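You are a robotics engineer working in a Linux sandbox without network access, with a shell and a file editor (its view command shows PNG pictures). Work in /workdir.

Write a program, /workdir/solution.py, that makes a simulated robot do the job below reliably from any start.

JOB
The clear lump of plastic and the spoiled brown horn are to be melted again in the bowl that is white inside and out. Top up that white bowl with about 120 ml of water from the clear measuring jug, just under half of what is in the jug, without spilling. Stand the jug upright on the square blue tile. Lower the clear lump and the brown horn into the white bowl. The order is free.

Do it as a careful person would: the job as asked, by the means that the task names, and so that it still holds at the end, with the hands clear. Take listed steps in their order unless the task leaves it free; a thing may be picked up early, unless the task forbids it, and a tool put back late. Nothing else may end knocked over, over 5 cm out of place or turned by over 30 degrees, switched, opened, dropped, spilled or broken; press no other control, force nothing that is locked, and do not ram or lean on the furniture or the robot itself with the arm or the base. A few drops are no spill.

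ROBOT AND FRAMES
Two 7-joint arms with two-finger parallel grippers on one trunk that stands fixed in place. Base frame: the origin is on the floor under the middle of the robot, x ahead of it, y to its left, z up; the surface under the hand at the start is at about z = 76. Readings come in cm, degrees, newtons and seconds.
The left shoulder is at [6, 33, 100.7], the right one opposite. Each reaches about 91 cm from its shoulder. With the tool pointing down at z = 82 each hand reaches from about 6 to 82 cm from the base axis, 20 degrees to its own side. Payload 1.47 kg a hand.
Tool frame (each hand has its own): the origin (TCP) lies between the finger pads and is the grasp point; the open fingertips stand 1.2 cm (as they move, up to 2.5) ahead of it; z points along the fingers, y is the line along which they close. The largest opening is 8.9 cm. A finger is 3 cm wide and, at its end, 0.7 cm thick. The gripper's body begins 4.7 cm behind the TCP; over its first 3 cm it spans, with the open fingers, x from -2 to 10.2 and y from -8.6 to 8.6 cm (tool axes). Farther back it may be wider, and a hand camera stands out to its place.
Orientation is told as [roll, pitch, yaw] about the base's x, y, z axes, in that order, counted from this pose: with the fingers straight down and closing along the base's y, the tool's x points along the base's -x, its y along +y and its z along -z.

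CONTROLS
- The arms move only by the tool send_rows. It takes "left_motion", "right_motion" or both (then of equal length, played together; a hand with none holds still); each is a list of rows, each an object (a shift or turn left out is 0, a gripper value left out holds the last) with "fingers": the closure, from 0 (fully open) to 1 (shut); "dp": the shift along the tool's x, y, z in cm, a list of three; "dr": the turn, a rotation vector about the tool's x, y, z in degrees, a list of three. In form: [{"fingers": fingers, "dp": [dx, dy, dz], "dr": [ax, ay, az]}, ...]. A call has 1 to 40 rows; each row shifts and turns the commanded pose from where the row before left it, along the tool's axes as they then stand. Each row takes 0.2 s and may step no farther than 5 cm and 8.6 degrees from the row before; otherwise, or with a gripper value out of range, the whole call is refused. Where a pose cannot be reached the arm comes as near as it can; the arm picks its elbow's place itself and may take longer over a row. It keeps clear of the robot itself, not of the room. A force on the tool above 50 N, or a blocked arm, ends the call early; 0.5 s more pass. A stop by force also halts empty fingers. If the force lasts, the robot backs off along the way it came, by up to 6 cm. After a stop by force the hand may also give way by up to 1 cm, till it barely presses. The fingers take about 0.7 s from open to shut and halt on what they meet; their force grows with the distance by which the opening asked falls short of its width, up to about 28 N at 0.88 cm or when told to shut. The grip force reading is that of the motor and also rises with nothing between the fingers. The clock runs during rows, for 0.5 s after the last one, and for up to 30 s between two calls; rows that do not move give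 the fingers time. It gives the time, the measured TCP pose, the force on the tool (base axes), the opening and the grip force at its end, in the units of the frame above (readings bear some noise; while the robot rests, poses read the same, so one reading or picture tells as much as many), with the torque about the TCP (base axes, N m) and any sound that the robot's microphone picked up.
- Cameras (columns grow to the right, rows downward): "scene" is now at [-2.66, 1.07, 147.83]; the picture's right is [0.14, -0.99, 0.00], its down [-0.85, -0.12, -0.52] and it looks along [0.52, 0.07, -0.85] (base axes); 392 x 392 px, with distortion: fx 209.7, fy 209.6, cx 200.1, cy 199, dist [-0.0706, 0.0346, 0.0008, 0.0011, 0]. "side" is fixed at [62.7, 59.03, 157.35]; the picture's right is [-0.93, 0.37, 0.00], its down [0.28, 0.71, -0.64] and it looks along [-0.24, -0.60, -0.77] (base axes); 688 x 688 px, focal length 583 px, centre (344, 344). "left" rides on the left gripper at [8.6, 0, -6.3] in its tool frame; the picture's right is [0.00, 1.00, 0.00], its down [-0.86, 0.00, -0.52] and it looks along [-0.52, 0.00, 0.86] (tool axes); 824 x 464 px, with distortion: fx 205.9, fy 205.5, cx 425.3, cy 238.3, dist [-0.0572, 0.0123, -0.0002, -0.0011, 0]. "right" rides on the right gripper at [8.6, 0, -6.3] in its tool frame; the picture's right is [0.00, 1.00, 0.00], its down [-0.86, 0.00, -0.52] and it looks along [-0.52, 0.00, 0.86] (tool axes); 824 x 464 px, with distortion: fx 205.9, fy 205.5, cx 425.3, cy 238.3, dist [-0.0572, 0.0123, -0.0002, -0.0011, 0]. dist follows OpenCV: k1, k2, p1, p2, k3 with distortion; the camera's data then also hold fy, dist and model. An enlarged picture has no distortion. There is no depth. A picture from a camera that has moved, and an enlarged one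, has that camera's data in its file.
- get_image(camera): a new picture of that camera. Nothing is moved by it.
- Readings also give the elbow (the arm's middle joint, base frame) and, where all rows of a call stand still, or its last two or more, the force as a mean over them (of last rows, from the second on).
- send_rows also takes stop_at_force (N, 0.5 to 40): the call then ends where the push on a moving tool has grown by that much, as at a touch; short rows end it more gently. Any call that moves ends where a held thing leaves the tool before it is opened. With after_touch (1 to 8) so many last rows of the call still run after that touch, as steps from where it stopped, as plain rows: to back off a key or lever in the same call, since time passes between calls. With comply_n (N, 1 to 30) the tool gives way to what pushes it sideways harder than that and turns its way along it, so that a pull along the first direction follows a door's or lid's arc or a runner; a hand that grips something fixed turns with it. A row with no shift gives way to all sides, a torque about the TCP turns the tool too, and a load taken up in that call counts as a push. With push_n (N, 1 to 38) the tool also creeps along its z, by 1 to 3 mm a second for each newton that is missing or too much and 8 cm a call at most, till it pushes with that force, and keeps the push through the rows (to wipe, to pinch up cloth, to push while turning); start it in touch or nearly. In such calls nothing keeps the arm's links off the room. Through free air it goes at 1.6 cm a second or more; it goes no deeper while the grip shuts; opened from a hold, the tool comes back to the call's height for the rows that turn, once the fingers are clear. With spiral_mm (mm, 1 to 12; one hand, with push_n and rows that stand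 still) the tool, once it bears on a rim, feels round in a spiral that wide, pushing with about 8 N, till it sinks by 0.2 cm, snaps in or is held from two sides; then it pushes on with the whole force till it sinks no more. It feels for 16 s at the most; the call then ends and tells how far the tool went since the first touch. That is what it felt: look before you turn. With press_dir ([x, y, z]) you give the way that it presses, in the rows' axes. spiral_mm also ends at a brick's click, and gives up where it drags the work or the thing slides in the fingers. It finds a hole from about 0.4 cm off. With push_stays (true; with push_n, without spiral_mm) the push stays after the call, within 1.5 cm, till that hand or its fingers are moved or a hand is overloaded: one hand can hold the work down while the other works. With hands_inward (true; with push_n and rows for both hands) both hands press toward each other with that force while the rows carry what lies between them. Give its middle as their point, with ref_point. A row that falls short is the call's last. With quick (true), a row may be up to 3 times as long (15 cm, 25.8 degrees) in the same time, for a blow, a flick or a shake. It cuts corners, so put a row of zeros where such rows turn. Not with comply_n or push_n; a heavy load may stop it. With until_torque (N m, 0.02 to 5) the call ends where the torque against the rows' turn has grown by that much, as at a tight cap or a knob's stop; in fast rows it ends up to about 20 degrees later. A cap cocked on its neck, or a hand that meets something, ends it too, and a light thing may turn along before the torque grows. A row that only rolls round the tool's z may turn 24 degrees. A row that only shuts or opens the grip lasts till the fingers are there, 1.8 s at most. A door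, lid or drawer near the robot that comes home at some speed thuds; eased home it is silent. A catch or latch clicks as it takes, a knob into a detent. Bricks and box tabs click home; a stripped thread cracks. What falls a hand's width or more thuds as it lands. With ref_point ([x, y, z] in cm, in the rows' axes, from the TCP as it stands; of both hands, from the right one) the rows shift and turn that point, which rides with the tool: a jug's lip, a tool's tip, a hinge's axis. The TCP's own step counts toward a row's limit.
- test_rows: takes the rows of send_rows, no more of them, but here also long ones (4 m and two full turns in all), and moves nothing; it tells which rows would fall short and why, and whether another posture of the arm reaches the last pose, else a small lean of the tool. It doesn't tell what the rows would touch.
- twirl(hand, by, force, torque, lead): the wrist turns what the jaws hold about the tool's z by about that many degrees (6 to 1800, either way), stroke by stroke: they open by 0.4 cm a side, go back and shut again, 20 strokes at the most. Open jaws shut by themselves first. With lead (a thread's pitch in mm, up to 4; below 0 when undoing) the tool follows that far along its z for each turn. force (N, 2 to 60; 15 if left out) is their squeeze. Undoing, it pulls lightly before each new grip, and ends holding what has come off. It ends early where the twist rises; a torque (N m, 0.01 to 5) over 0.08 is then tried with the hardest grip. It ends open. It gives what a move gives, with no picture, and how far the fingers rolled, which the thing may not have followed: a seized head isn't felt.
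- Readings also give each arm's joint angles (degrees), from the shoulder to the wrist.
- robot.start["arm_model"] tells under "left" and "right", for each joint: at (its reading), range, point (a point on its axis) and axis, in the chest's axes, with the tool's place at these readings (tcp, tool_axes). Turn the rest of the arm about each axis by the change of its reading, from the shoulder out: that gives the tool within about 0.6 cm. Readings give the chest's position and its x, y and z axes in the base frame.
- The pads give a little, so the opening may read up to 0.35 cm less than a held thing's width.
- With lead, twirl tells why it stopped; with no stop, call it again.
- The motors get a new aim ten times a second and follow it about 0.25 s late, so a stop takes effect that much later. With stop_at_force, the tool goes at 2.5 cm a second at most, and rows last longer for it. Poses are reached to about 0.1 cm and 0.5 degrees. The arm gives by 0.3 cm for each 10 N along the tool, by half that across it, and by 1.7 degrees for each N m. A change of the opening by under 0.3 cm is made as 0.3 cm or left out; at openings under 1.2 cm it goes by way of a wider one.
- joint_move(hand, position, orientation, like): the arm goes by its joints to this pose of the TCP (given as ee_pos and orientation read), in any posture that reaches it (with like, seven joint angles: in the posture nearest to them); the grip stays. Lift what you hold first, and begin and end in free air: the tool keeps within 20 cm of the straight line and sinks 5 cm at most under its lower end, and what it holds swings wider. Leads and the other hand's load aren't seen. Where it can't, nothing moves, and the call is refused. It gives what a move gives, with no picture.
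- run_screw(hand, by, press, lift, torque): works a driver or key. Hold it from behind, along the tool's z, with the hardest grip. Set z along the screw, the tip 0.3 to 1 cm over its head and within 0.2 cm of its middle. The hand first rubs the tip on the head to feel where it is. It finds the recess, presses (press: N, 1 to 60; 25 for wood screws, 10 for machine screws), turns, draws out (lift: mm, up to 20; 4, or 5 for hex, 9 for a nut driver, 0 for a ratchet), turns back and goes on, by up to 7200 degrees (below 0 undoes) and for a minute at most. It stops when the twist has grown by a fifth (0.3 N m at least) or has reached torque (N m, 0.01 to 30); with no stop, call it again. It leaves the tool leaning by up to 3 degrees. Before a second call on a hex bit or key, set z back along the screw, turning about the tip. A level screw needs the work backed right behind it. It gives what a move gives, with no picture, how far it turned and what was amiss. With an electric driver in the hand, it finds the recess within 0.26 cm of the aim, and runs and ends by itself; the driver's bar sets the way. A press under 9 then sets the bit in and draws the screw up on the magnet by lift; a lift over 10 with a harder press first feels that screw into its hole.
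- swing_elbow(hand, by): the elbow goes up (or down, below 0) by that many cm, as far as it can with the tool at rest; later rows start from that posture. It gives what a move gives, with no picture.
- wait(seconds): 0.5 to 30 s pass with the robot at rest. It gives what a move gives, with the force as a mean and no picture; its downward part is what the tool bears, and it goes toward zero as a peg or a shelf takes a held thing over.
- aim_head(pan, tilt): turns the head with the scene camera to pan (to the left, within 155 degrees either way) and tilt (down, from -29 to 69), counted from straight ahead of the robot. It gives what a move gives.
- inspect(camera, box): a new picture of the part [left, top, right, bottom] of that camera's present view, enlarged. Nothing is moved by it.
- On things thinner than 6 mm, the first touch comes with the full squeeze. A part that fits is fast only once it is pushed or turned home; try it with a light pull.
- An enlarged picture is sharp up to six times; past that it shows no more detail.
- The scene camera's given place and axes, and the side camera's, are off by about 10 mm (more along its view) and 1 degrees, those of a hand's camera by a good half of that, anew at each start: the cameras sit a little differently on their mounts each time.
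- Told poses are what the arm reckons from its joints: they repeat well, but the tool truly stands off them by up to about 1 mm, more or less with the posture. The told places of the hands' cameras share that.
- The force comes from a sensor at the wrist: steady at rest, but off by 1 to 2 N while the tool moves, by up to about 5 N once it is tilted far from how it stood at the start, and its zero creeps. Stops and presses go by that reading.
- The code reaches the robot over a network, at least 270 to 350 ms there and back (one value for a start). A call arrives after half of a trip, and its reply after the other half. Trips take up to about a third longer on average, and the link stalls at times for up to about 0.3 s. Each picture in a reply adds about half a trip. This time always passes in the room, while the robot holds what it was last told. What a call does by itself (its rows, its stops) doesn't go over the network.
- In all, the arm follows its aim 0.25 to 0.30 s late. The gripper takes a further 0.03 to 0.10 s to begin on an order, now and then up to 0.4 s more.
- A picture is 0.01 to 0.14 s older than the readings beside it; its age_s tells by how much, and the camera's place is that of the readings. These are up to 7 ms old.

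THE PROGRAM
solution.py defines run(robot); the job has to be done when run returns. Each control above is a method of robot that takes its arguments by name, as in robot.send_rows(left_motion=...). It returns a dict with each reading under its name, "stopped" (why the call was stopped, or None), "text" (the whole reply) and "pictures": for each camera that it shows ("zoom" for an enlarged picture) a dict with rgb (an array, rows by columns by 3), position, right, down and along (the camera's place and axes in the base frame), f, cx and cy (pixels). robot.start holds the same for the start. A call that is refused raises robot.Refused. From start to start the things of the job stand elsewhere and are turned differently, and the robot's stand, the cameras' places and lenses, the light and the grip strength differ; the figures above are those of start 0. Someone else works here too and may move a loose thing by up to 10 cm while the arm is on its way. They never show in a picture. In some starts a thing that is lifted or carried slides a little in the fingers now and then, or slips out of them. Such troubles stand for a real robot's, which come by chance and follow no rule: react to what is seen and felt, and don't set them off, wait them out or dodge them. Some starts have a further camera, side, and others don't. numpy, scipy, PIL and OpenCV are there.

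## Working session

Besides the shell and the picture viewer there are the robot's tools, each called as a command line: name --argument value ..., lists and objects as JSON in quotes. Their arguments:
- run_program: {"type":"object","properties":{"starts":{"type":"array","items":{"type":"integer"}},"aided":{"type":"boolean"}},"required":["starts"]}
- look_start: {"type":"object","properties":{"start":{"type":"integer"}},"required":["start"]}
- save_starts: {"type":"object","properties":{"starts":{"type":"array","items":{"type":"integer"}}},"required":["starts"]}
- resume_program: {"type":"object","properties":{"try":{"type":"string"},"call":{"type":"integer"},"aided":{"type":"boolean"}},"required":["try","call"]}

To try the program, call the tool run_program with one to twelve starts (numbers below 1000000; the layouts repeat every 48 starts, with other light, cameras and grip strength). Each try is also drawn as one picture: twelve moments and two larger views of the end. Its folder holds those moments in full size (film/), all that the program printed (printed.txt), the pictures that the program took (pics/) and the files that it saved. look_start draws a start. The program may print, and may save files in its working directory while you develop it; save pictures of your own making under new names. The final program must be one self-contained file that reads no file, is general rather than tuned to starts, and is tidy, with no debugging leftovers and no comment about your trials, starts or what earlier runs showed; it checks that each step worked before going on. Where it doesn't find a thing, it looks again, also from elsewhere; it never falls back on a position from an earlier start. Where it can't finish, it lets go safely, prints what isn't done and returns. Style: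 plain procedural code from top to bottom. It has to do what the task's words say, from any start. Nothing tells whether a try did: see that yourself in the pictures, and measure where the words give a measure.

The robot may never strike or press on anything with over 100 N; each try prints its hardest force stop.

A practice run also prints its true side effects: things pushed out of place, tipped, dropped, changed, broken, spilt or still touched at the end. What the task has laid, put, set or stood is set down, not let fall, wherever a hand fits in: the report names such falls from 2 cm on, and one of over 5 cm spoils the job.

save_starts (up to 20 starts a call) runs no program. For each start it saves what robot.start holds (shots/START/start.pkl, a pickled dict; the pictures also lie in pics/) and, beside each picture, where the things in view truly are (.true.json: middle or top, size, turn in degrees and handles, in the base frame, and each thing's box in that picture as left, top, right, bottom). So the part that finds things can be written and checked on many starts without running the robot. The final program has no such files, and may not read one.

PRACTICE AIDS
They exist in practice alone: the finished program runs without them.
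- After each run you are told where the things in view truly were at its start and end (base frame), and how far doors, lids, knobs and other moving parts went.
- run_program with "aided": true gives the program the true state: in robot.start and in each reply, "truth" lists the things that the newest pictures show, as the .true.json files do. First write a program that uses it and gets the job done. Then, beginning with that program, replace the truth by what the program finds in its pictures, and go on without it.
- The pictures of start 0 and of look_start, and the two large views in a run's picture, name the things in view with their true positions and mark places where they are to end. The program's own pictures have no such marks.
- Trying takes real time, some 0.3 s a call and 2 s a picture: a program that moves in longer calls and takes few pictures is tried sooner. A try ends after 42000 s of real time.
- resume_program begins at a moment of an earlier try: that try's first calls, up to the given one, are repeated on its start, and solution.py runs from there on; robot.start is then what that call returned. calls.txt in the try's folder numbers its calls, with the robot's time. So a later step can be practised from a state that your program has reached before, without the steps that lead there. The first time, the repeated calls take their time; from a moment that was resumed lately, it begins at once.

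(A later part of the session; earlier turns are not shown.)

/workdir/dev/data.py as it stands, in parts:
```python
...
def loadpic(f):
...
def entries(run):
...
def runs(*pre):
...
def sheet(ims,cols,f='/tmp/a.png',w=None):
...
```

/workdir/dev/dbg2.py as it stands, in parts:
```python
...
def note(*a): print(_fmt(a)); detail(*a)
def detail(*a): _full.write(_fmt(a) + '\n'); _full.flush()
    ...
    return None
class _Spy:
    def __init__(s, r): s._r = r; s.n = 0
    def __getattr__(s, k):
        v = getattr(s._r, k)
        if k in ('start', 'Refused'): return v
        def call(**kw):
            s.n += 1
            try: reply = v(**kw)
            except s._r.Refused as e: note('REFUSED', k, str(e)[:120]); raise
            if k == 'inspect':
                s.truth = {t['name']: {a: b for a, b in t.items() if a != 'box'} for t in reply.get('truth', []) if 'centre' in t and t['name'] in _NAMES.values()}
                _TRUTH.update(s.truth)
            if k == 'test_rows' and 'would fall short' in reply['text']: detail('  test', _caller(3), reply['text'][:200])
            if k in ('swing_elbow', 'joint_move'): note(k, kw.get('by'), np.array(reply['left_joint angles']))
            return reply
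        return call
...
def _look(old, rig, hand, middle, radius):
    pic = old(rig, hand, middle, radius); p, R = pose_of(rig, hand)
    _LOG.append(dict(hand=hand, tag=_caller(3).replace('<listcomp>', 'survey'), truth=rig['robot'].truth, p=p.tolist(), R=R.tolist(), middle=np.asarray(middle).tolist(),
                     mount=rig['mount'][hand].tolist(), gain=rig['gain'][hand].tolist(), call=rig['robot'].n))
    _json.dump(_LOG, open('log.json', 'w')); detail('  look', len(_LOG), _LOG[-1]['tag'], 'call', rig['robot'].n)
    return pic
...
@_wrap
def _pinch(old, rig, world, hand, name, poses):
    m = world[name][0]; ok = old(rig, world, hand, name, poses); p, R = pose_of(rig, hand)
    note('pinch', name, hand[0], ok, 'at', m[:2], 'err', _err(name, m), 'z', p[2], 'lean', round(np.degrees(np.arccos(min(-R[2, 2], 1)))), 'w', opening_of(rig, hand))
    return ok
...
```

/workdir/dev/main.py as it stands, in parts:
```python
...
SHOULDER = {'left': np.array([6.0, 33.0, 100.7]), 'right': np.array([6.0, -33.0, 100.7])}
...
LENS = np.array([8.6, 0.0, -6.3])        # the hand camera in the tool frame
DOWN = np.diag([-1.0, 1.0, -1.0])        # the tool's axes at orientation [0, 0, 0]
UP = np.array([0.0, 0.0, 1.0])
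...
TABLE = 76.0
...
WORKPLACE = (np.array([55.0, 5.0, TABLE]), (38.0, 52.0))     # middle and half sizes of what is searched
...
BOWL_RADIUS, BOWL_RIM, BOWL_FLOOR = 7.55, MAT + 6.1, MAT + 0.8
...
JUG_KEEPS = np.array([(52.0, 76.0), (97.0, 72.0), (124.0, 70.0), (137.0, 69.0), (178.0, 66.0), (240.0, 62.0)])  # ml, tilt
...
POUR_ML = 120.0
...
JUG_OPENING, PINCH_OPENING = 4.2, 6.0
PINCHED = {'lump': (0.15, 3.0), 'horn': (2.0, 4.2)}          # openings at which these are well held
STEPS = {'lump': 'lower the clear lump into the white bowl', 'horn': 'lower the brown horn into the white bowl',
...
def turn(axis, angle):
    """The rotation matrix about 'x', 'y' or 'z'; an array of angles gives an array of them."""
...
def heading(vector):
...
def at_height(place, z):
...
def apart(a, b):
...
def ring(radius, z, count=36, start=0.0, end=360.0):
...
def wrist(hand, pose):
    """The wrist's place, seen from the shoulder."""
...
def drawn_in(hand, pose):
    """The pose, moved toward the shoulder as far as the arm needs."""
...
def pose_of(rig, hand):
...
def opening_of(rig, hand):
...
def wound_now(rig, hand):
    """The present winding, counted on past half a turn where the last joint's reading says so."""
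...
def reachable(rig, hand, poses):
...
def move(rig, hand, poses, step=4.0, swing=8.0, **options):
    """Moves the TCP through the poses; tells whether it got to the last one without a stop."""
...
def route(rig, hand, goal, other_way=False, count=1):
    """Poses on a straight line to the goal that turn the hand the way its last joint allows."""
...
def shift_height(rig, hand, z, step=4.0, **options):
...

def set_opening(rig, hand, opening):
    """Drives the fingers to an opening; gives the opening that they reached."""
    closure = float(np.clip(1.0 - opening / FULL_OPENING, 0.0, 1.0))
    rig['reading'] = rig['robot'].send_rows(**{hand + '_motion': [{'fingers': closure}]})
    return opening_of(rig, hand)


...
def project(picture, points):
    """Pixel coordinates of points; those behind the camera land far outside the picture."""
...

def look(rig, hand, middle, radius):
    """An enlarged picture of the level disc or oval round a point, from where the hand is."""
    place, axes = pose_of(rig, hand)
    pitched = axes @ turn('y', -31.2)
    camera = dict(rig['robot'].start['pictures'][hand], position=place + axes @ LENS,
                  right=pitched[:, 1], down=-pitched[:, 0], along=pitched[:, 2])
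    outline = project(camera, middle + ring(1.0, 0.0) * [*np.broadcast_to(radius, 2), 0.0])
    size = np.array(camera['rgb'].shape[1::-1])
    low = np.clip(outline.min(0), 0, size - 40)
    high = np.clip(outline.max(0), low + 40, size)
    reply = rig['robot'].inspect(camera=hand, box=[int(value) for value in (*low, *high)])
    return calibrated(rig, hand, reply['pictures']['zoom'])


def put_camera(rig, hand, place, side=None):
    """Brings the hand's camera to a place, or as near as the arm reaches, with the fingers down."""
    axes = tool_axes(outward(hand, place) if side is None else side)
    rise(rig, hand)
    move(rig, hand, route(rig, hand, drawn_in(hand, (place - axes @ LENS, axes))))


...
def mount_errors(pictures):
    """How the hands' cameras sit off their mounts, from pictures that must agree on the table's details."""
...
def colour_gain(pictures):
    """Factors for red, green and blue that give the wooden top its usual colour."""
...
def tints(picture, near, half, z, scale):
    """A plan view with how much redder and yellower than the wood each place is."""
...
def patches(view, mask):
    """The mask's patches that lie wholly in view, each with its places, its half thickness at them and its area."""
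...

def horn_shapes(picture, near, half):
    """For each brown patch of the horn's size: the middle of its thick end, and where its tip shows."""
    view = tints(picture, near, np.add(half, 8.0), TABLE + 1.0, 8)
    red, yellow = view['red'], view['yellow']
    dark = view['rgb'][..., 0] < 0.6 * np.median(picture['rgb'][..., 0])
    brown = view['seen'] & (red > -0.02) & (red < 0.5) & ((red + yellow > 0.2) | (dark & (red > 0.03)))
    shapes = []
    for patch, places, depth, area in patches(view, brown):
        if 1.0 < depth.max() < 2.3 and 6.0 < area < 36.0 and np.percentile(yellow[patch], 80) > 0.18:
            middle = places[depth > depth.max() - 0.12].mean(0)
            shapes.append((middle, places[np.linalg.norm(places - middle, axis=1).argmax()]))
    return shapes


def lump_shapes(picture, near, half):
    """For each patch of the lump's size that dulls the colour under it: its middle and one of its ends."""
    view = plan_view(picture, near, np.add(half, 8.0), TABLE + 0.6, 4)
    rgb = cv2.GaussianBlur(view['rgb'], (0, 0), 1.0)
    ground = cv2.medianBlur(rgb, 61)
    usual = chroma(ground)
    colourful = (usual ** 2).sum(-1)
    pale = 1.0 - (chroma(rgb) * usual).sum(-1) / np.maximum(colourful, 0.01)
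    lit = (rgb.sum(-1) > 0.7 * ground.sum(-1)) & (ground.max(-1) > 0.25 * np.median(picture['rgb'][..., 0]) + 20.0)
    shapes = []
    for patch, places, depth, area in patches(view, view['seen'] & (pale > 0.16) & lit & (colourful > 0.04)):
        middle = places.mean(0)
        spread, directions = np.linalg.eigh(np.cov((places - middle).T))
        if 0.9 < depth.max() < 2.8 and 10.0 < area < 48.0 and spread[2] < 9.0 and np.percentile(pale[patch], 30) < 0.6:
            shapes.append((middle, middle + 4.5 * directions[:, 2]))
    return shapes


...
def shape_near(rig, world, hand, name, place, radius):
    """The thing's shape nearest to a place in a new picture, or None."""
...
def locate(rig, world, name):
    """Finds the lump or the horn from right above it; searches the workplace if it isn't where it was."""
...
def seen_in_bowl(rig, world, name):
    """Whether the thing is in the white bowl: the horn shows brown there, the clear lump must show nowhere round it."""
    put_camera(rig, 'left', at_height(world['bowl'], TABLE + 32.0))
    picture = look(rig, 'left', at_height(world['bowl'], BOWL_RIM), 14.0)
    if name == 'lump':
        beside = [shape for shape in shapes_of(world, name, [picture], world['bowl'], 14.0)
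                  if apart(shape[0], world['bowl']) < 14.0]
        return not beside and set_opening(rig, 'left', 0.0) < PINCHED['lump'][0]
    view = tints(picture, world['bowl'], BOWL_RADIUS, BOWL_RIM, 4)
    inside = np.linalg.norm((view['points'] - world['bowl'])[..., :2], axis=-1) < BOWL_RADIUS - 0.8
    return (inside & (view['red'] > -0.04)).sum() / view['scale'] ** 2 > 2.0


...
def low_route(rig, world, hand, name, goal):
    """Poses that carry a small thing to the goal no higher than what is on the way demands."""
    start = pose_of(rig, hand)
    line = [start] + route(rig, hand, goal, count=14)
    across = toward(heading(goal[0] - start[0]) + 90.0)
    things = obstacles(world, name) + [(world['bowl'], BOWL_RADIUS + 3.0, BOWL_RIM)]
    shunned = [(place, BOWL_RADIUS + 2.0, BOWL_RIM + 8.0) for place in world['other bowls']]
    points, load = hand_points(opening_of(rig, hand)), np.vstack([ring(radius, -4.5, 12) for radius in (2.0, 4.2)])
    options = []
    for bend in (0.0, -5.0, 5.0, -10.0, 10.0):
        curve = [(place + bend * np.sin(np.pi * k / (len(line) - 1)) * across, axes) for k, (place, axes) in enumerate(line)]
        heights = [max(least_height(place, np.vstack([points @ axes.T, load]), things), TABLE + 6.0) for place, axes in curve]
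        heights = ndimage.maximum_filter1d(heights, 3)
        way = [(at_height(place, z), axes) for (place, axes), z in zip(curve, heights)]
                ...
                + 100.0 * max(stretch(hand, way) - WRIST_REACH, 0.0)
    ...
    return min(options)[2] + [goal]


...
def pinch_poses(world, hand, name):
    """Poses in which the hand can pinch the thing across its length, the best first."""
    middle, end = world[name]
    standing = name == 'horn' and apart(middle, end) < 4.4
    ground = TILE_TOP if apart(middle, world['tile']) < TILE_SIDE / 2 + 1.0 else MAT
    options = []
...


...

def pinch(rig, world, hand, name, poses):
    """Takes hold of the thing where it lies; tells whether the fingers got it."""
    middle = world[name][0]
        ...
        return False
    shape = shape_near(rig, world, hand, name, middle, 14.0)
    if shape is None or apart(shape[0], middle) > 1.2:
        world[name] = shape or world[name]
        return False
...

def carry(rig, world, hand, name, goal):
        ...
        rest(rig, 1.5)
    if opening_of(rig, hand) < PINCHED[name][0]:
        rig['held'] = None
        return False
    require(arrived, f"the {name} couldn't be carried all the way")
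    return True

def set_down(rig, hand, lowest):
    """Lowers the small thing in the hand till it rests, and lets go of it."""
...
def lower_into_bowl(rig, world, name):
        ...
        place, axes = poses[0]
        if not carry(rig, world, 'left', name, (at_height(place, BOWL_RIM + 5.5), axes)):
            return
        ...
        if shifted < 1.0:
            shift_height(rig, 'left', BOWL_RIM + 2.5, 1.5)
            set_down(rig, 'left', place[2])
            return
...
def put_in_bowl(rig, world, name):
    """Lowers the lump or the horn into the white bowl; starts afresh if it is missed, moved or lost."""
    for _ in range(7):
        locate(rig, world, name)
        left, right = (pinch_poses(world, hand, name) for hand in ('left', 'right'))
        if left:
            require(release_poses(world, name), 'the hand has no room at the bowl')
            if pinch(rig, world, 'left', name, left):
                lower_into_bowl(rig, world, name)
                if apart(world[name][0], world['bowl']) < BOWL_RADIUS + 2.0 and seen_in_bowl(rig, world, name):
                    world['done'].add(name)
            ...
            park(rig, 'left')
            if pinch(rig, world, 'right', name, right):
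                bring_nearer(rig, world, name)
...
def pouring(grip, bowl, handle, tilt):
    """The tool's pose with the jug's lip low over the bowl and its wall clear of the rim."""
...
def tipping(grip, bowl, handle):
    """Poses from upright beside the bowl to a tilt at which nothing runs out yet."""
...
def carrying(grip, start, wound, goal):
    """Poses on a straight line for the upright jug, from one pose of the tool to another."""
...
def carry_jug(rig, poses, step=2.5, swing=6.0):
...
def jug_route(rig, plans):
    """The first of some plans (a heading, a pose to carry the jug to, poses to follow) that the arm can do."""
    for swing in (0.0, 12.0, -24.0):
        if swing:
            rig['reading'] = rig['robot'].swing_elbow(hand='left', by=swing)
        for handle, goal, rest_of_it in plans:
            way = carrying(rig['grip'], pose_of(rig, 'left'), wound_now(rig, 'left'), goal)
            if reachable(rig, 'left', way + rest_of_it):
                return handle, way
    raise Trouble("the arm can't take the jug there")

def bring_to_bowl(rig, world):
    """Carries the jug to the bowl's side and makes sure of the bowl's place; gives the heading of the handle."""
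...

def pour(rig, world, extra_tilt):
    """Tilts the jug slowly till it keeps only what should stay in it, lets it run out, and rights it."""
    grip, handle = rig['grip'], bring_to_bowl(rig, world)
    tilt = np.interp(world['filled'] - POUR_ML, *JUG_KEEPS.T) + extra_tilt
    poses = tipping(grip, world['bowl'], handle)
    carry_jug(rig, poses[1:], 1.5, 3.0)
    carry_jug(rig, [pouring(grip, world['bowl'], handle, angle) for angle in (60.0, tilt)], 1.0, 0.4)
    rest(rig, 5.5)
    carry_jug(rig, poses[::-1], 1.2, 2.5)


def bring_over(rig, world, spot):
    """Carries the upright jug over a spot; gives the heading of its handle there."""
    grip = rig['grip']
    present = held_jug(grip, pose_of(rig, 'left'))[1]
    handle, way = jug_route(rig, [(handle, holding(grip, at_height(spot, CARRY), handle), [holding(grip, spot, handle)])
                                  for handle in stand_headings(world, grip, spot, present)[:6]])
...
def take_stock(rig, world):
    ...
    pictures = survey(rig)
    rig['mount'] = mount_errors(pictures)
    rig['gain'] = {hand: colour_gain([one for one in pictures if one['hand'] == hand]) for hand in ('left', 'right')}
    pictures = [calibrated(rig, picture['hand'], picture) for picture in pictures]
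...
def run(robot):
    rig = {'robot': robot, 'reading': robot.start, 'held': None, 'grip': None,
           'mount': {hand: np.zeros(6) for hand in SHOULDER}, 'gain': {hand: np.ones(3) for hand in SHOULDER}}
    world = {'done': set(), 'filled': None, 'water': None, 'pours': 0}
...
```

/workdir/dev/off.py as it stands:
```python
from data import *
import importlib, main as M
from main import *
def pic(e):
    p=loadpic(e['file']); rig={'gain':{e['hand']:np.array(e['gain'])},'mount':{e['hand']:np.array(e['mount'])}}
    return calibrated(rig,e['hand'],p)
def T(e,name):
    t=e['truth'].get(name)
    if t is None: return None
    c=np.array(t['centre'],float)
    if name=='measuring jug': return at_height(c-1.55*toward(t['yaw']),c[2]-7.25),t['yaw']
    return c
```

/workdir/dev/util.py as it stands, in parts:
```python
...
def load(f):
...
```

View /tmp/a.png

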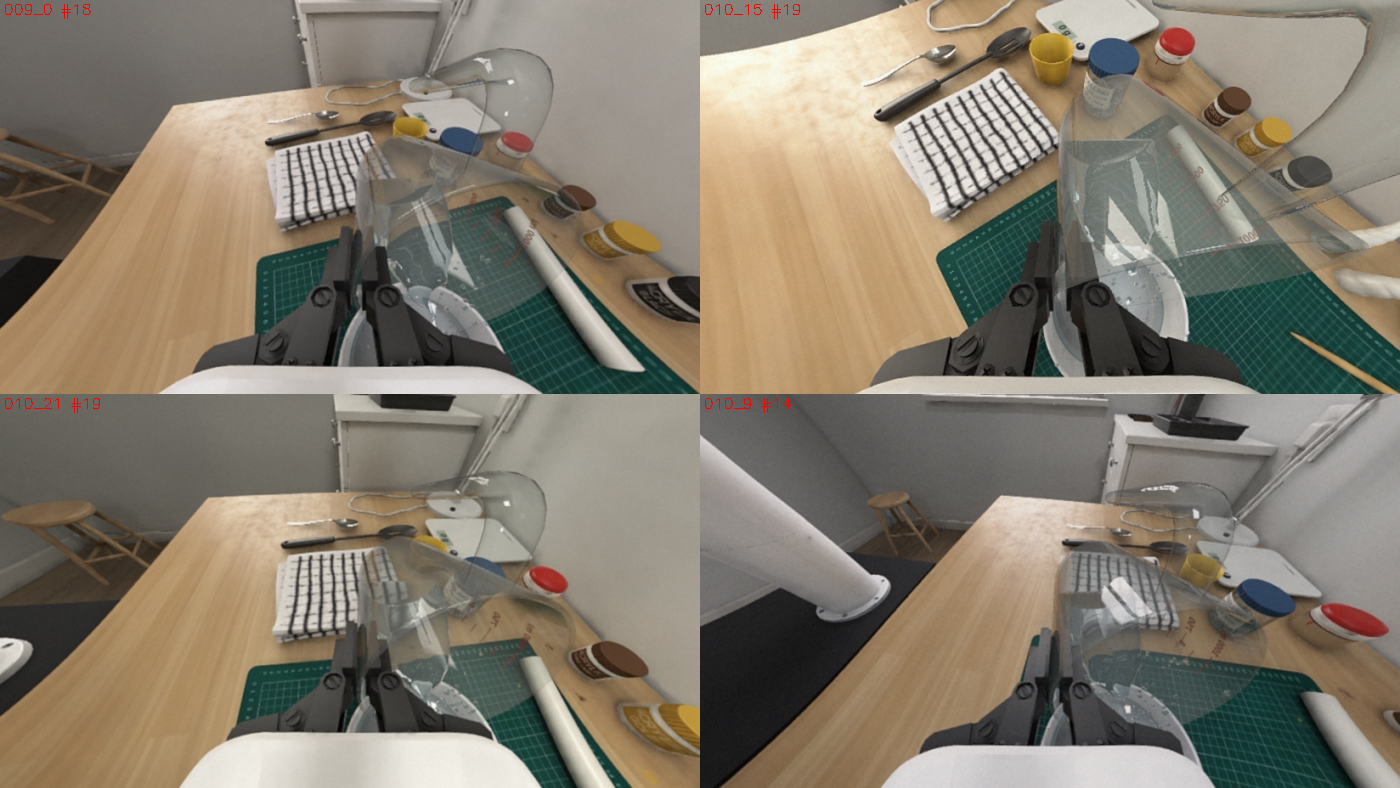

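```bash
cd /workdir/dev && python3 - <<'E'
s=open('main.py').read()
def rep(a,b,n=1):
    global s
    assert s.count(a)==n,(a,s.count(a)); s=s.replace(a,b)
rep("PINCHED = {'lump': (0.15, 3.0), 'horn': (2.0, 4.2)}          # openings at which these are well held",
    "PINCHED = {'lump': (0.1, 3.0), 'horn': (1.8, 4.2)}           # openings at which these are well held\nEMPTY = 0.03                             # shut fingers read less than this with nothing between them")
rep("return not beside and set_opening(rig, 'left', 0.0) < PINCHED['lump'][0]","return not beside and set_opening(rig, 'left', 0.0) < EMPTY")
rep('''    if opening_of(rig, hand) < PINCHED[name][0]:
        rig['held'] = None
        return False
''','''    if opening_of(rig, hand) < EMPTY:
        rig['held'], world[name] = None, None if arrived else world[name]
        return False
''')
rep("if apart(world[name][0], world['bowl']) < BOWL_RADIUS + 2.0 and seen_in_bowl(rig, world, name):",
    "if world[name] and apart(world[name][0], world['bowl']) < BOWL_RADIUS and seen_in_bowl(rig, world, name):")
rep("ring(radius, -4.5, 12)","ring(radius, -5.2, 12)")
rep("(at_height(place, BOWL_RIM + 5.5), axes)","(at_height(place, BOWL_RIM + 6.2), axes)")
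rep("shift_height(rig, 'left', BOWL_RIM + 2.5, 1.5)\n            set_down","set_down")
# leaning pinches of the flat lump only once the jug is out of the way
rep('''    options = []
    for skew, flip, lean in itertools.product(range(-90, 90, 10), (0.0, 180.0), (0.0, 12.0, -12.0, 22.0, -22.0, 32.0, 42.0)):
''','''    leans = (0.0,) if name == 'lump' and world['pours'] == 0 else (0.0, 12.0, -12.0, 22.0, -22.0, 32.0, 42.0)
    options = []
    for skew, flip, lean in itertools.product(range(-90, 90, 10), (0.0, 180.0), leans):
''')
rep('''"""Poses in which the hand can pinch the thing across its length, the best first."""''',
    '''"""Poses in which the hand can pinch the thing across its length, the best first.

    Leaning fingers get little of the flat lump, so they aren't used on it while the jug may yet make room.
    """''')
# hover check
rep('''def pinch(rig, world, hand, name, poses):
    """Takes hold of the thing where it lies; tells whether the fingers got it."""''','''def pinch(rig, world, hand, name, poses, settled):
    """Takes hold of the thing, after a last look unless it is known to have settled; tells whether the fingers got it."""''')
rep('''    shape = shape_near(rig, world, hand, name, middle, 14.0)
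    if shape is None or apart(shape[0], middle) > 1.2:
''','''    shape = world[name] if settled else shape_near(rig, world, hand, name, middle, 14.0)
    if shape is None or apart(shape[0], middle) > 1.2:
''')
rep('''    for _ in range(7):
        locate(rig, world, name)
''','''    before = None
    for _ in range(7):
        locate(rig, world, name)
        settled, before = before is not None and apart(before, world[name][0]) < 0.7, world[name][0]
''')
rep("pinch(rig, world, 'left', name, left)","pinch(rig, world, 'left', name, left, settled)")
rep("pinch(rig, world, 'right', name, right)","pinch(rig, world, 'right', name, right, settled)")
# posture
rep('''def set_opening(''','''def untwist(rig):
    """Where the left upper arm has rolled far, rolls it back; the hand must be empty and high."""
    reading = rig['reading']
    if abs(reading['left_joint angles'][2]) > 25.0:
        plain = [-heading(wrist('left', pose_of(rig, 'left'))), 0.0, 0.0, 110.0, 0.0, 80.0, wound_now(rig, 'left')]
        try:
            rig['reading'] = rig['robot'].joint_move(hand='left', position=reading['left_ee_pos'],
                                                     orientation=reading['left_orientation'], like=plain)
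        except rig['robot'].Refused:
            pass


def set_opening(''')
rep('''    move(rig, hand, route(rig, hand, drawn_in(hand, (place - axes @ LENS, axes))))
''','''    if move(rig, hand, route(rig, hand, drawn_in(hand, (place - axes @ LENS, axes)))) and hand == 'left':
        untwist(rig)
''')
rep('''    for swing in (0.0, 12.0, -24.0):
        if swing:
            rig['reading'] = rig['robot'].swing_elbow(hand='left', by=swing)
        for handle, goal, rest_of_it in plans:
            way = carrying(rig['grip'], pose_of(rig, 'left'), wound_now(rig, 'left'), goal)
            if reachable(rig, 'left', way + rest_of_it):
                return handle, way
''','''    for handle, goal, rest_of_it in plans:
        way = carrying(rig['grip'], pose_of(rig, 'left'), wound_now(rig, 'left'), goal)
        if reachable(rig, 'left', way + rest_of_it):
            return handle, way
''')
# head camera
rep('''def look(rig, hand, middle, radius):
    """An enlarged picture of the level disc or oval round a point, from where the hand is."""
    place, axes = pose_of(rig, hand)
    pitched = axes @ turn('y', -31.2)
    camera = dict(rig['robot'].start['pictures'][hand], position=place + axes @ LENS,
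                  right=pitched[:, 1], down=-pitched[:, 0], along=pitched[:, 2])
''','''def look(rig, hand, middle, radius):
    """An enlarged picture of the level disc or oval round a point, from where the hand is, or from the head."""
    camera = rig['robot'].start['pictures'][hand]
    if hand != HEAD:
        place, axes = pose_of(rig, hand)
        pitched = axes @ turn('y', -31.2)
        camera = dict(camera, position=place + axes @ LENS, right=pitched[:, 1], down=-pitched[:, 0], along=pitched[:, 2])
''')
rep("DOWN = np.diag","HEAD = 'scene'                           # the head's camera\nDOWN = np.diag")
rep("    rig['mount'] = mount_errors(pictures)\n    rig['gain'] = {hand: colour_gain([one for one in pictures if one['hand'] == hand]) for hand in ('left', 'right')}",
    "    rig['mount'].update(mount_errors(pictures))\n    rig['gain'].update({hand: colour_gain([one for one in pictures if one['hand'] == hand]) for hand in SHOULDER})")
rep("'mount': {hand: np.zeros(6) for hand in SHOULDER}, 'gain': {hand: np.ones(3) for hand in SHOULDER}}",
    "'mount': dict.fromkeys([*SHOULDER, HEAD], np.zeros(6)), 'gain': dict.fromkeys([*SHOULDER, HEAD], np.ones(3))}")
open('main.py','w').write(s)
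d=open('dbg2.py').read()
d=d.replace("p, R = pose_of(rig, hand)\n    _LOG","p, R = pose_of(rig, 'left' if hand == HEAD else hand)\n    _LOG")
d=d.replace("def _pinch(old, rig, world, hand, name, poses):\n    m = world[name][0]; ok = old(rig, world, hand, name, poses)","def _pinch(old, rig, world, hand, name, poses, settled):\n    m = world[name][0]; ok = old(rig, world, hand, name, poses, settled)")
d=d.replace("if k in ('swing_elbow', 'joint_move'): note(k, kw.get('by'), np.array(reply['left_joint angles']))","if k == 'joint_move': detail(k, s.n, np.array(kw['position']), np.array(reply['left_ee_pos']), np.array(reply['left_joint angles']), reply['stopped'])")
d=d.replace("mount=rig['mount'][hand].tolist(),","t=rig['reading']['t'], tilt=_tilt(rig), mount=rig['mount'][hand].tolist(),")
d=d.replace("class _Spy:","def _tilt(rig):\n    return None if not rig['held'] or rig['held'][1] != 'jug' else float(np.degrees(np.arccos(min((pose_of(rig, 'left')[1] @ rig['grip'][1].T)[2, 2], 1))))\nclass _Spy:")
open('dbg2.py','w').write(d)
open('exp1.py','w').write('''
def pour(rig, world, extra_tilt):
    grip, handle = rig['grip'], bring_to_bowl(rig, world)
    tilt = np.interp(world['filled'] - POUR_ML, *JUG_KEEPS.T) + extra_tilt
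    poses = tipping(grip, world['bowl'], handle)
    look(rig, HEAD, at_height(world['bowl'], BOWL_RIM), 14.0)
    carry_jug(rig, poses[1:], 1.5, 3.0)
    look(rig, HEAD, at_height(world['bowl'], BOWL_RIM), 14.0)
    for off in (-5.0, -4.0, -3.0, -2.0, -1.0, 0.0, 0.0, 0.0, 0.0, 0.0, 0.0):
        carry_jug(rig, [pouring(grip, world['bowl'], handle, tilt + off)], 1.0, 0.6)
        look(rig, HEAD, at_height(world['bowl'], BOWL_RIM), 14.0)
    carry_jug(rig, poses[-1:], 1.2, 2.5)
    look(rig, HEAD, at_height(world['bowl'], BOWL_RIM), 14.0)
    carry_jug(rig, poses[-2::-1], 1.2, 2.5)
    look(rig, HEAD, at_height(world['bowl'], BOWL_RIM), 14.0)
''')
E
cat main.py exp1.py dbg2.py > ../solution.py; python3 -c "import ast;ast.parse(open('/workdir/solution.py').read())"
```

```text
(no output)
```

run_program --starts '[16,21,27,4]' --aided true

```text
start 16: the program ran to its end; ended at 238 s after 127 calls; force stops 0; side effects: none; picture: runs/013_start16/film.png
truly, at the start (base frame, cm): measuring jug middle [42.3, 39.6, 83.2], turned -3.0 degrees; white bowl middle [79.0, 18.9, 79.3], turned 92.0 degrees; ceramic tile top [45.0, -28.0, 76.7], turned -95.0 degrees; plastic lump middle [46.5, 0.0, 76.5]; painted horn middle [50.7, -7.5, 79.2], turned -98.0 degrees; ceramic tile middle [45.0, -28.0, 76.3], turned -90.0 degrees; green bowl middle [70.7, -7.0, 79.3], turned -90.0 degrees
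truly, at the end (base frame, cm): measuring jug middle [46.2, -27.1, 83.9], turned 39.0 degrees; white bowl middle [79.0, 18.9, 79.3], turned 92.0 degrees; ceramic tile top [45.0, -28.0, 76.7], turned -95.0 degrees; plastic lump middle [78.6, 21.5, 78.4]; painted horn middle [81.4, 16.6, 80.3], turned -138.0 degrees; checked tea towel middle [70.3, 43.3, 77.1], its own corners [[58.9, 51.7, 76.3], [58.7, 50.7, 76.9], [58.1, 50.1, 77.5], [60.0, 52.0, 77.8]], 26% lying open; slotted spoon middle [73.8, 58.5, 77.2], turned 5.0 degrees; spoon middle [66.5, 65.5, 76.9], turned -9.0 degrees
truly, parts that move: thermometer button slides from 0 (shut) to 2 (open) mm: -0 at the start, -0 to -0 on the way, -0 at the end; dial turns from 0 (shut) to 355 (open) degrees: 0 at the start, 0 to 0 on the way, 0 at the end
jug: err 0.2 -0.40 water 257.57 off tile 67.79 pics 3
pinch lump l True at [46.5,-0.0] err 0.0 z 78.77 lean 0 w 0.68
  touch set_down 0.85 w 0.49
pinch horn l True at [50.5,-7.6] err 0.2 z 79.06 lean 0 w 3.24
SHORT 45 carry left stopped in row 5 (left hand): the held thing left the tool; the commanded pose i [52.4,2.5,82.2] [78.6,17.4,88.6] [35,25,-2,110,0,42,55]
Leaving the horn for now: the horn couldn't be carried all the way.
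  touch set_down 3.73 w 2.03
jug: err 0.2 -0.20 water 254.37 off tile 67.77 pics 3
  touch stand_jug 1.72 w 0.56
jug: err 0.0 -0.80 water 134.68 off tile 0.00 pics 3
pinch horn l True at [51.8,2.1] err 0.3 z 79.16 lean 0 w 3.20
  touch set_down 1.30 w 3.20
Done, with 120 ml poured by the level in the jug.
calls 127 pics 42

start 21: the program ran to its end; ended at 218 s after 116 calls; force stops 0; side effects: none; picture: runs/013_start21/film.png
truly, at the start (base frame, cm): measuring jug middle [26.0, 4.6, 83.2], turned 87.0 degrees; white bowl middle [67.3, 18.6, 79.3], turned 105.0 degrees; ceramic tile top [35.0, -28.0, 76.7], turned -95.0 degrees; plastic lump middle [36.5, 0.0, 76.5]; painted horn middle [29.0, -16.2, 79.2], turned 34.0 degrees; ceramic tile middle [35.0, -28.0, 76.3], turned -90.0 degrees; green bowl middle [60.7, -7.0, 79.3], turned -90.0 degrees
truly, at the end (base frame, cm): measuring jug middle [36.2, -27.2, 83.9], turned 27.0 degrees; white bowl middle [67.3, 18.6, 79.3], turned 105.0 degrees; ceramic tile top [35.0, -28.0, 76.7], turned -95.0 degrees; plastic lump middle [67.5, 19.0, 78.4]; painted horn middle [66.3, 15.7, 80.0], turned 24.0 degrees; checked tea towel middle [60.3, 43.3, 77.1], its own corners [[48.9, 51.7, 76.3], [48.7, 50.7, 76.9], [48.1, 50.1, 77.5], [50.0, 52.0, 77.8]], 26% lying open; slotted spoon middle [63.8, 58.5, 77.2], turned 5.0 degrees; thermometer button middle [49.0, -53.4, 77.6], slid to -0.0 (shut 0.0, open 0.2); probe thermometer middle [49.0, -62.0, 76.8], turned -90.0 degrees; heat gun switch middle [56.5, -65.0, 82.2], slid to 0.0 (shut 0.0, open 1.0); spoon middle [56.5, 65.5, 76.9], turned -9.0 degrees; heat gun middle [56.5, -66.2, 78.9], turned 90.0 degrees; pellet jar lid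 middle [82.0, 38.5, 84.2], turned -90.0 degrees; weighing cup middle [78.5, 49.0, 78.5], turned -90.0 degrees
truly, parts that move: thermometer button slides from 0 (shut) to 2 (open) mm: -0 at the start, -0 to -0 on the way, -0 at the end; heat gun switch slides from 0 (shut) to 10 (open) mm: 0 at the start, 0 to 0 on the way, 0 at the end; dial turns from 0 (shut) to 355 (open) degrees: 0 at the start, 0 to 0 on the way, 0 at the end
jug: err 0.2 0.50 water 262.39 off tile 32.20 pics 3
Leaving the lump for now: the hand has no room round the lump.
pinch horn l True at [29.1,-16.3] err 0.1 z 79.08 lean 0 w 3.24
  touch set_down 1.47 w 3.07
jug: err 0.3 0.00 water 264.00 off tile 32.36 pics 3
  touch stand_jug 1.41 w 0.60
jug: err 0.1 14.00 water 156.40 off tile 0.05 pics 3
pinch lump l True at [36.4,-0.1] err 0.1 z 78.68 lean 0 w 0.72
  touch set_down 0.67 w 0.41
Done, with 108 ml poured by the level in the jug.
calls 116 pics 41

start 27: the program ran to its end; ended at 228 s after 125 calls; force stops 0; side effects: none; picture: runs/013_start27/film.png
truly, at the start (base frame, cm): measuring jug middle [37.9, 11.6, 83.2], turned -180.0 degrees; white bowl middle [78.3, 15.1, 79.3], turned 129.0 degrees; ceramic tile top [45.0, -28.0, 76.7], turned -95.0 degrees; plastic lump middle [46.5, 0.0, 76.5]; painted horn middle [46.2, -9.6, 79.2], turned 46.0 degrees; ceramic tile middle [45.0, -28.0, 76.3], turned -90.0 degrees; green bowl middle [70.7, -7.0, 79.3], turned -90.0 degrees
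truly, at the end (base frame, cm): measuring jug middle [46.3, -27.3, 83.9], turned 32.0 degrees; white bowl middle [78.3, 15.1, 79.3], turned 129.0 degrees; ceramic tile top [45.0, -28.0, 76.7], turned -95.0 degrees; plastic lump middle [78.8, 16.6, 78.2]; painted horn middle [77.9, 12.3, 80.0], turned 36.0 degrees; checked tea towel middle [70.3, 43.3, 77.1], its own corners [[58.9, 51.7, 76.3], [58.7, 50.7, 76.9], [58.1, 50.1, 77.5], [60.0, 52.0, 77.8]], 26% lying open; slotted spoon middle [73.8, 58.5, 77.2], turned 5.0 degrees; spoon middle [66.5, 65.5, 76.9], turned -9.0 degrees
truly, parts that move: thermometer button slides from 0 (shut) to 2 (open) mm: -0 at the start, -0 to -0 on the way, -0 at the end; dial turns from 0 (shut) to 355 (open) degrees: 0 at the start, 0 to 0 on the way, 0 at the end
jug: err 0.1 -0.20 water 259.18 off tile 39.96 pics 3
Leaving the lump for now: the hand has no room round the lump.
pinch horn l False at [46.5,-9.7] err 0.3 z 79.03 lean 0 w 5.99
pinch horn l True at [38.9,-10.1] err 0.4 z 79.12 lean 0 w 3.21
  touch set_down 1.16 w 3.21
jug: err 0.1 -0.50 water 259.18 off tile 39.90 pics 3
  touch stand_jug 1.05 w 0.59
jug: err 0.2 -0.80 water 142.42 off tile 0.00 pics 3
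pinch lump l True at [46.6,-0.0] err 0.1 z 78.63 lean 0 w 0.76
  touch set_down 0.77 w 0.43
Done, with 117 ml poured by the level in the jug.
calls 125 pics 44

start 4: the program ran to its end; ended at 553 s after 244 calls; force stops 0; side effects: painted horn was let fall 5 cm into its place; picture: runs/013_start4/film.png
truly, at the start (base frame, cm): measuring jug middle [40.9, 45.7, 83.2], turned -127.0 degrees; white bowl middle [59.0, 22.5, 79.3], turned 6.0 degrees; ceramic tile top [40.0, -23.0, 76.7], turned -95.0 degrees; plastic lump middle [41.5, 5.0, 76.5]; painted horn middle [28.3, -18.4, 79.2], turned 89.0 degrees; ceramic tile middle [40.0, -23.0, 76.3], turned -90.0 degrees; green bowl middle [65.7, -2.0, 79.3], turned -90.0 degrees
truly, at the end (base frame, cm): measuring jug middle [41.1, -22.1, 83.9], turned 31.0 degrees; white bowl middle [59.0, 22.5, 79.3], turned 6.0 degrees; ceramic tile top [40.0, -23.0, 76.7], turned -95.0 degrees; plastic lump middle [59.0, 21.5, 78.3]; painted horn middle [39.0, -10.3, 77.1], turned 121.0 degrees; checked tea towel middle [65.3, 48.3, 77.1], its own corners [[53.9, 56.7, 76.3], [53.7, 55.7, 76.9], [53.1, 55.1, 77.5], [55.0, 57.0, 77.8]], 26% lying open; slotted spoon middle [68.8, 63.5, 77.2], turned 5.0 degrees; thermometer button middle [54.0, -48.4, 77.6], slid to -0.0 (shut 0.0, open 0.2); probe thermometer middle [54.0, -57.0, 76.8], turned -90.0 degrees; heat gun switch middle [61.5, -60.0, 82.2], slid to 0.0 (shut 0.0, open 1.0); spoon middle [61.5, 70.5, 76.9], turned -9.0 degrees
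truly, parts that move: thermometer button slides from 0 (shut) to 2 (open) mm: -0 at the start, -0 to -0 on the way, -0 at the end; heat gun switch slides from 0 (shut) to 10 (open) mm: 0 at the start, 0 to 0 on the way, 0 at the end; kettle lid turns from 0 (shut) to 82 (open) degrees: -0 at the start, -0 to -0 on the way, -0 at the end; kettle switch turns from 0 (shut) to 14 (open) degrees: 0 at the start, 0 to 0 on the way, 0 at the end
jug: err 0.1 -0.10 water 254.37 off tile 69.77 pics 3
pinch lump l True at [41.4,5.0] err 0.1 z 78.74 lean 0 w 0.70
  touch set_down 0.78 w 0.38
pinch horn l False at [28.4,-18.3] err 2.9 z 88.02 lean 0 w 6.02
pinch horn l True at [27.6,-15.4] err 0.2 z 79.12 lean 0 w 3.23
SHORT 53 carry left stopped in row 5 (left hand): the held thing left the tool; the commanded pose i [32.7,-12.3,82.0] [58.7,20.9,88.6] [45,22,15,115,-8,44,-64]
Leaving the horn for now: the horn is nowhere to be seen.
jug: err 0.1 -0.10 water 252.76 off tile 69.77 pics 3
  touch stand_jug 0.93 w 0.61
jug: err 0.1 14.80 water 113.10 off tile 0.11 pics 3
Leaving the horn for now: the horn is nowhere to be seen.
Leaving the horn for now: the horn is nowhere to be seen.
Not done: lower the brown horn into the white bowl.
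calls 244 pics 97
```

```bash
cd /workdir/dev; python3 - <<'E'
from off import *
E=entries(runs('013_start4')[0]); ims=[]; t=np.array([39.0,-10.3,77.1])
for k,e in enumerate(E):
    if k<16 or e['hand']=='scene' or len(ims)>=24: continue
    p=pic(e); view=tints(p,t,8.0,TABLE+1.0,8)
    if not view['seen'][64,64]: continue
    red,yellow=view['red'],view['yellow']
    dark=view['rgb'][...,0]<0.6*np.median(p['rgb'][...,0])
    brown=view['seen']&(red>-0.02)&(red<0.5)&((red+yellow>0.2)|(dark&(red>0.03)))
    print(k+1,e['tag'],np.round(p['position']),len(horn_shapes(p,t,10.0)),[(round(depth.max(),2),round(area,1),round(float(np.percentile(yellow[patch],80)),2)) for patch,places,depth,area in patches(view,brown)])
    ims+=[cv2.resize(view['rgb'],None,fx=1.7,fy=1.7),cv2.resize(brown.astype(np.uint8)*255,None,fx=1.7,fy=1.7)]
sheet(ims,6)
E
```

```text
17 shape_near [ 33. -12. 108.] 0 [(np.float64(0.88), np.float64(5.3), 0.4)]
18 survey [ 30. -25. 120.] 1 [(np.float64(1.33), np.float64(14.7), 0.29)]
19 survey [ 55. -25. 118.] 1 [(np.float64(1.12), np.float64(14.2), 0.27)]
20 survey [ 28.  17. 120.] 1 [(np.float64(1.15), np.float64(17.8), 0.33)]
22 survey [ 62.  15. 118.] 1 [(np.float64(1.19), np.float64(18.4), 0.25)]
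23 shape_near [ 38. -11. 108.] 0 [(np.float64(0.88), np.float64(6.0), 0.38)]
24 survey [ 38. -33. 120.] 1 [(np.float64(1.51), np.float64(17.3), 0.29)]
25 survey [ 63. -33. 118.] 1 [(np.float64(1.4), np.float64(15.3), 0.26)]
26 survey [ 36.   9. 120.] 1 [(np.float64(1.07), np.float64(14.0), 0.32)]
28 survey [ 66.   9. 118.] 1 [(np.float64(1.19), np.float64(14.4), 0.23)]
29 shape_near [ 38. -11. 108.] 0 [(np.float64(0.88), np.float64(6.2), 0.38)]
30 survey [ 26. -15. 120.] 1 [(np.float64(1.18), np.float64(13.5), 0.28)]
```

View /tmp/a.png

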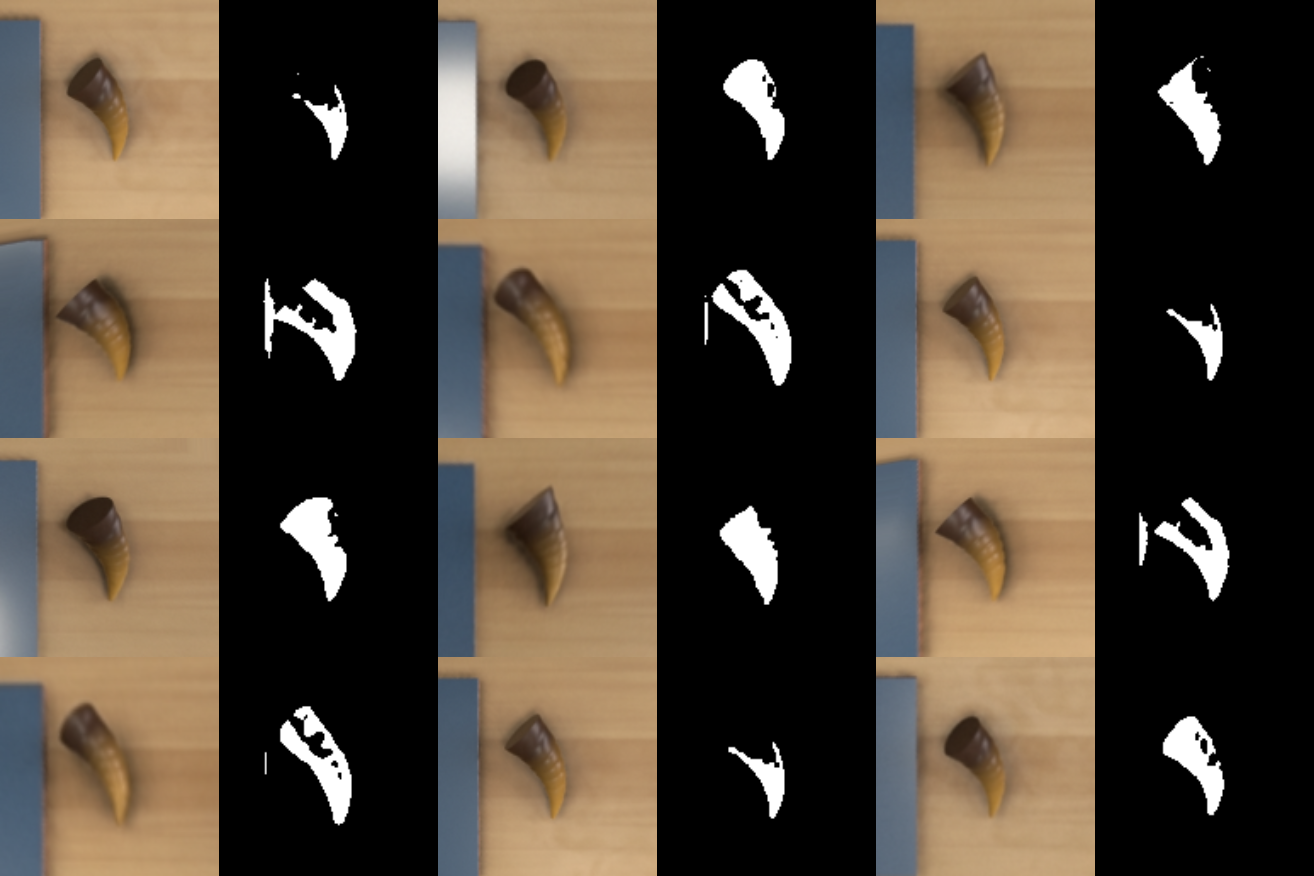

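```bash
cd /workdir/dev && cat > t_h.py <<'E'
from off import *
import json, pickle
from multiprocessing import Pool
OLD=json.load(open('mounts.json'))
def all_entries():
    out=[]
    for r in runs('009','010','011','012','013'):
        E=entries(r)
        if 'gain' not in E[0]:
            g={h:colour_gain([loadpic(e['file']) for e in E[:5] if e['hand']==h]) for h in SHOULDER}
            for e in E: e['gain']=g[e['hand']]; e['mount']=OLD[r][e['hand']]
        else:
            for e in E[:5]:
                src=next((x for x in E[5:] if x['hand']==e['hand']),None)
                if src: e['gain'],e['mount']=src['gain'],src['mount']
                else: e['gain']=colour_gain([loadpic(x['file']) for x in E[:2]])
        out+=[dict(e,k=k+1) for k,e in enumerate(E) if e['hand']!='scene' and e['tag'] in('survey','shape_near','horn','horn2','horn3')]
    return out
def one(e):
    p=pic(e); t=T(e,'painted horn')
    near,half=(WORKPLACE if e['tag']=='survey' else (np.array(e['middle']) if 'middle' in e else t,16.0))
    if near is None: return e,t,False,[]
    vis=False
    if t is not None:
        px=project(p,t+ring(4.0,0.0,8)); vis=((px>0)&(px<np.array(p['rgb'].shape[1::-1]))).all()
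    return e,t,vis,M.horn_shapes(p,near,half)
if __name__=='__main__':
    with Pool(4) as P: R=P.map(one,all_entries())
    pickle.dump(R,open('/tmp/h.pkl','wb'))
    import collections; S=collections.defaultdict(list); false=[]
    for e,t,vis,sh in R:
        b=T(e,'white bowl')
        false+=[(e['run'][-11:],e['k'],np.round(s[0][:2]).astype(int).tolist()) for s in sh if (t is None or apart(s[0],t)>7) and (b is None or apart(s[0],b)>9)]
        if t is None or not vis or (b is not None and apart(b,t)<8) or t[2]>80: continue
        kind=('lying' if t[2]<78.4 else 'stand', 'survey' if e['tag']=='survey' else 'above' if apart(pic(e)['position'],t)<4 else 'hover')
        near=[s for s in sh if apart(s[0],t)<7]
        S[kind].append((apart(near[0][0],t),apart(*near[0])) if near else (np.nan,np.nan))
        if not near and kind[1]!='survey': print('miss',e['run'][-11:],e['k'],kind)
    for k,v in sorted(S.items()):
        v=np.array(v); ok=~np.isnan(v[:,0]); print(k,len(v),'found',ok.sum(),'err',np.round(np.percentile(v[ok,0],[0,50,90,100]),2),'tip',np.round(np.percentile(v[ok,1],[0,10,50,90,100]),1))
    print(len(false),false[:25])
E
nproc; time python3 t_h.py 2>&1 | tail -40 | cut -c1-900
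```

```text
2
miss 012_start16 37 ('lying', 'above')
miss 012_start16 44 ('lying', 'hover')
miss 012_start16 51 ('lying', 'hover')
miss 012_start16 52 ('lying', 'above')
miss 012_start16 59 ('lying', 'hover')
miss 012_start16 61 ('lying', 'hover')
miss 012_start16 63 ('lying', 'hover')
miss 012_start16 65 ('lying', 'hover')
miss 012_start16 67 ('lying', 'hover')
miss 012_start16 69 ('lying', 'hover')
miss 012_start16 79 ('lying', 'hover')
miss 012_start16 81 ('lying', 'hover')
miss 012_start16 82 ('lying', 'above')
miss 012_start16 89 ('lying', 'hover')
miss 012_start16 91 ('lying', 'hover')
miss 012_start16 93 ('lying', 'hover')
miss 012_start16 95 ('lying', 'hover')
miss 012_start16 97 ('lying', 'hover')
miss 012_start21 10 ('stand', 'hover')
miss /012_start4 10 ('stand', 'hover')
miss /013_start4 10 ('stand', 'hover')
miss /013_start4 17 ('lying', 'hover')
miss /013_start4 23 ('lying', 'above')
miss /013_start4 29 ('lying', 'above')
miss /013_start4 35 ('lying', 'above')
miss /013_start4 65 ('lying', 'above')
miss /013_start4 71 ('lying', 'above')
miss /013_start4 77 ('lying', 'above')
miss /013_start4 83 ('lying', 'above')
miss /013_start4 84 ('lying', 'above')
miss /013_start4 90 ('lying', 'above')
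miss /013_start4 96 ('lying', 'above')
miss /013_start4 97 ('lying', 'above')
('lying', 'above') 42 found 20 err [0.98 1.19 1.29 1.51] tip [4.5 4.6 4.7 4.8 5.1]
('lying', 'hover') 30 found 1 err [2.17 2.17 2.17 2.17] tip [5.2 5.2 5.2 5.2 5.2]
('lying', 'survey') 61 found 51 err [0.49 1.71 2.27 2.42] tip [3.  4.7 5.5 6.7 6.9]
('stand', 'above') 33 found 33 err [0.13 0.27 0.38 0.51] tip [3.  3.2 3.5 3.6 3.7]
('stand', 'hover') 54 found 47 err [0.07 0.35 0.69 0.93] tip [2.  2.3 3.9 7.8 8.3]
('stand', 'survey') 77 found 77 err [0.07 0.71 1.05 1.3 ] tip [ 1.9  2.6  5.3  8.5 11.6]
0 []
real	0m25.749s
user	0m40.427s
sys	0m4.318s
```

```bash
cd /workdir/dev && python3 - <<'E'
s=open('main.py').read()
a=s.index('def horn_shapes('); b=s.index('def lump_shapes(')
s=s[:a]+'''def horn_shapes(picture, near, half):
    """For each brown patch of the horn's size: the middle of its thick end, and where its tip shows.

    The glossy dark end may look greyish; such pixels count too, unless they join the horn to something large.
    """
    view = tints(picture, near, np.add(half, 8.0), TABLE + 1.0, 8)
    red, yellow = view['red'], view['yellow']
    light = view['rgb'][..., 0] / np.median(picture['rgb'][..., 0])
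    brown = view['seen'] & (red > -0.02) & (red < 0.5) & ((red + yellow > 0.2) | ((light < 0.6) & (red > 0.03)))
    glossy = view['seen'] & (light > 0.2) & (light < 0.8) & (red > -0.15) & (red < 0.5) & (yellow < np.minimum(red - 0.07, -0.08))
    shapes = []
    for mask in (ndimage.binary_closing(brown | glossy, iterations=2), brown):
        for patch, places, depth, area in patches(view, mask):
            if 1.0 < depth.max() < 2.3 and 6.0 < area < 36.0 and np.percentile(yellow[patch], 85) > 0.18:
                middle = places[depth > depth.max() - 0.12].mean(0)
                if all(apart(middle, shape[0]) > 5.0 for shape in shapes):
                    shapes.append((middle, places[np.linalg.norm(places - middle, axis=1).argmax()]))
    return shapes


'''+s[b:]
open('main.py','w').write(s)
E
python3 t_h.py 2>&1 | tail -22 | cut -c1-900
```

```text
miss 012_start21 10 ('stand', 'hover')
miss /012_start4 10 ('stand', 'hover')
miss /013_start4 10 ('stand', 'hover')
miss /013_start4 17 ('lying', 'hover')
miss /013_start4 23 ('lying', 'above')
miss /013_start4 29 ('lying', 'above')
miss /013_start4 35 ('lying', 'above')
miss /013_start4 65 ('lying', 'above')
miss /013_start4 71 ('lying', 'above')
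miss /013_start4 77 ('lying', 'above')
miss /013_start4 83 ('lying', 'above')
miss /013_start4 84 ('lying', 'above')
miss /013_start4 90 ('lying', 'above')
miss /013_start4 96 ('lying', 'above')
miss /013_start4 97 ('lying', 'above')
('lying', 'above') 42 found 26 err [1.55 1.65 1.73 1.76] tip [4.9 5.  5.1 5.2 5.3]
('lying', 'hover') 30 found 4 err [0.43 0.47 1.34 1.71] tip [3.1 3.1 3.2 4.3 4.7]
('lying', 'survey') 61 found 55 err [0.68 1.9  2.67 2.98] tip [4.5 4.9 5.4 6.7 7. ]
('stand', 'above') 33 found 33 err [0.13 0.27 0.41 0.51] tip [3.  3.2 3.5 3.6 3.7]
('stand', 'hover') 54 found 47 err [0.07 0.33 0.72 0.87] tip [1.9 2.3 3.8 7.8 8.3]
('stand', 'survey') 77 found 77 err [0.07 0.69 1.05 1.3 ] tip [ 1.9  2.6  5.3  8.4 11.7]
23 [('/009_start0', 2, [54, -49]), ('010_start10', 2, [49, -49]), ('010_start12', 2, [49, -49]), ('010_start12', 6, [49, -49]), ('010_start21', 2, [49, -54]), ('/010_start4', 2, [54, -49]), ('/011_start0', 2, [54, -49]), ('012_start12', 2, [48, -49]), ('012_start12', 14, [49, -49]), ('012_start16', 23, [59, -53]), ('012_start27', 2, [58, -53]), ('/012_start4', 2, [54, -49]), ('013_start27', 2, [58, -53]), ('/013_start4', 2, [54, -49]), ('/013_start4', 19, [54, -49]), ('/013_start4', 25, [54, -49]), ('/013_start4', 31, [54, -52]), ('/013_start4', 61, [54, -49]), ('/013_start4', 67, [54, -49]), ('/013_start4', 73, [54, -49]), ('/013_start4', 79, [54, -49]), ('/013_start4', 86, [54, -49]), ('/013_start4', 92, [54, -52])]
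```

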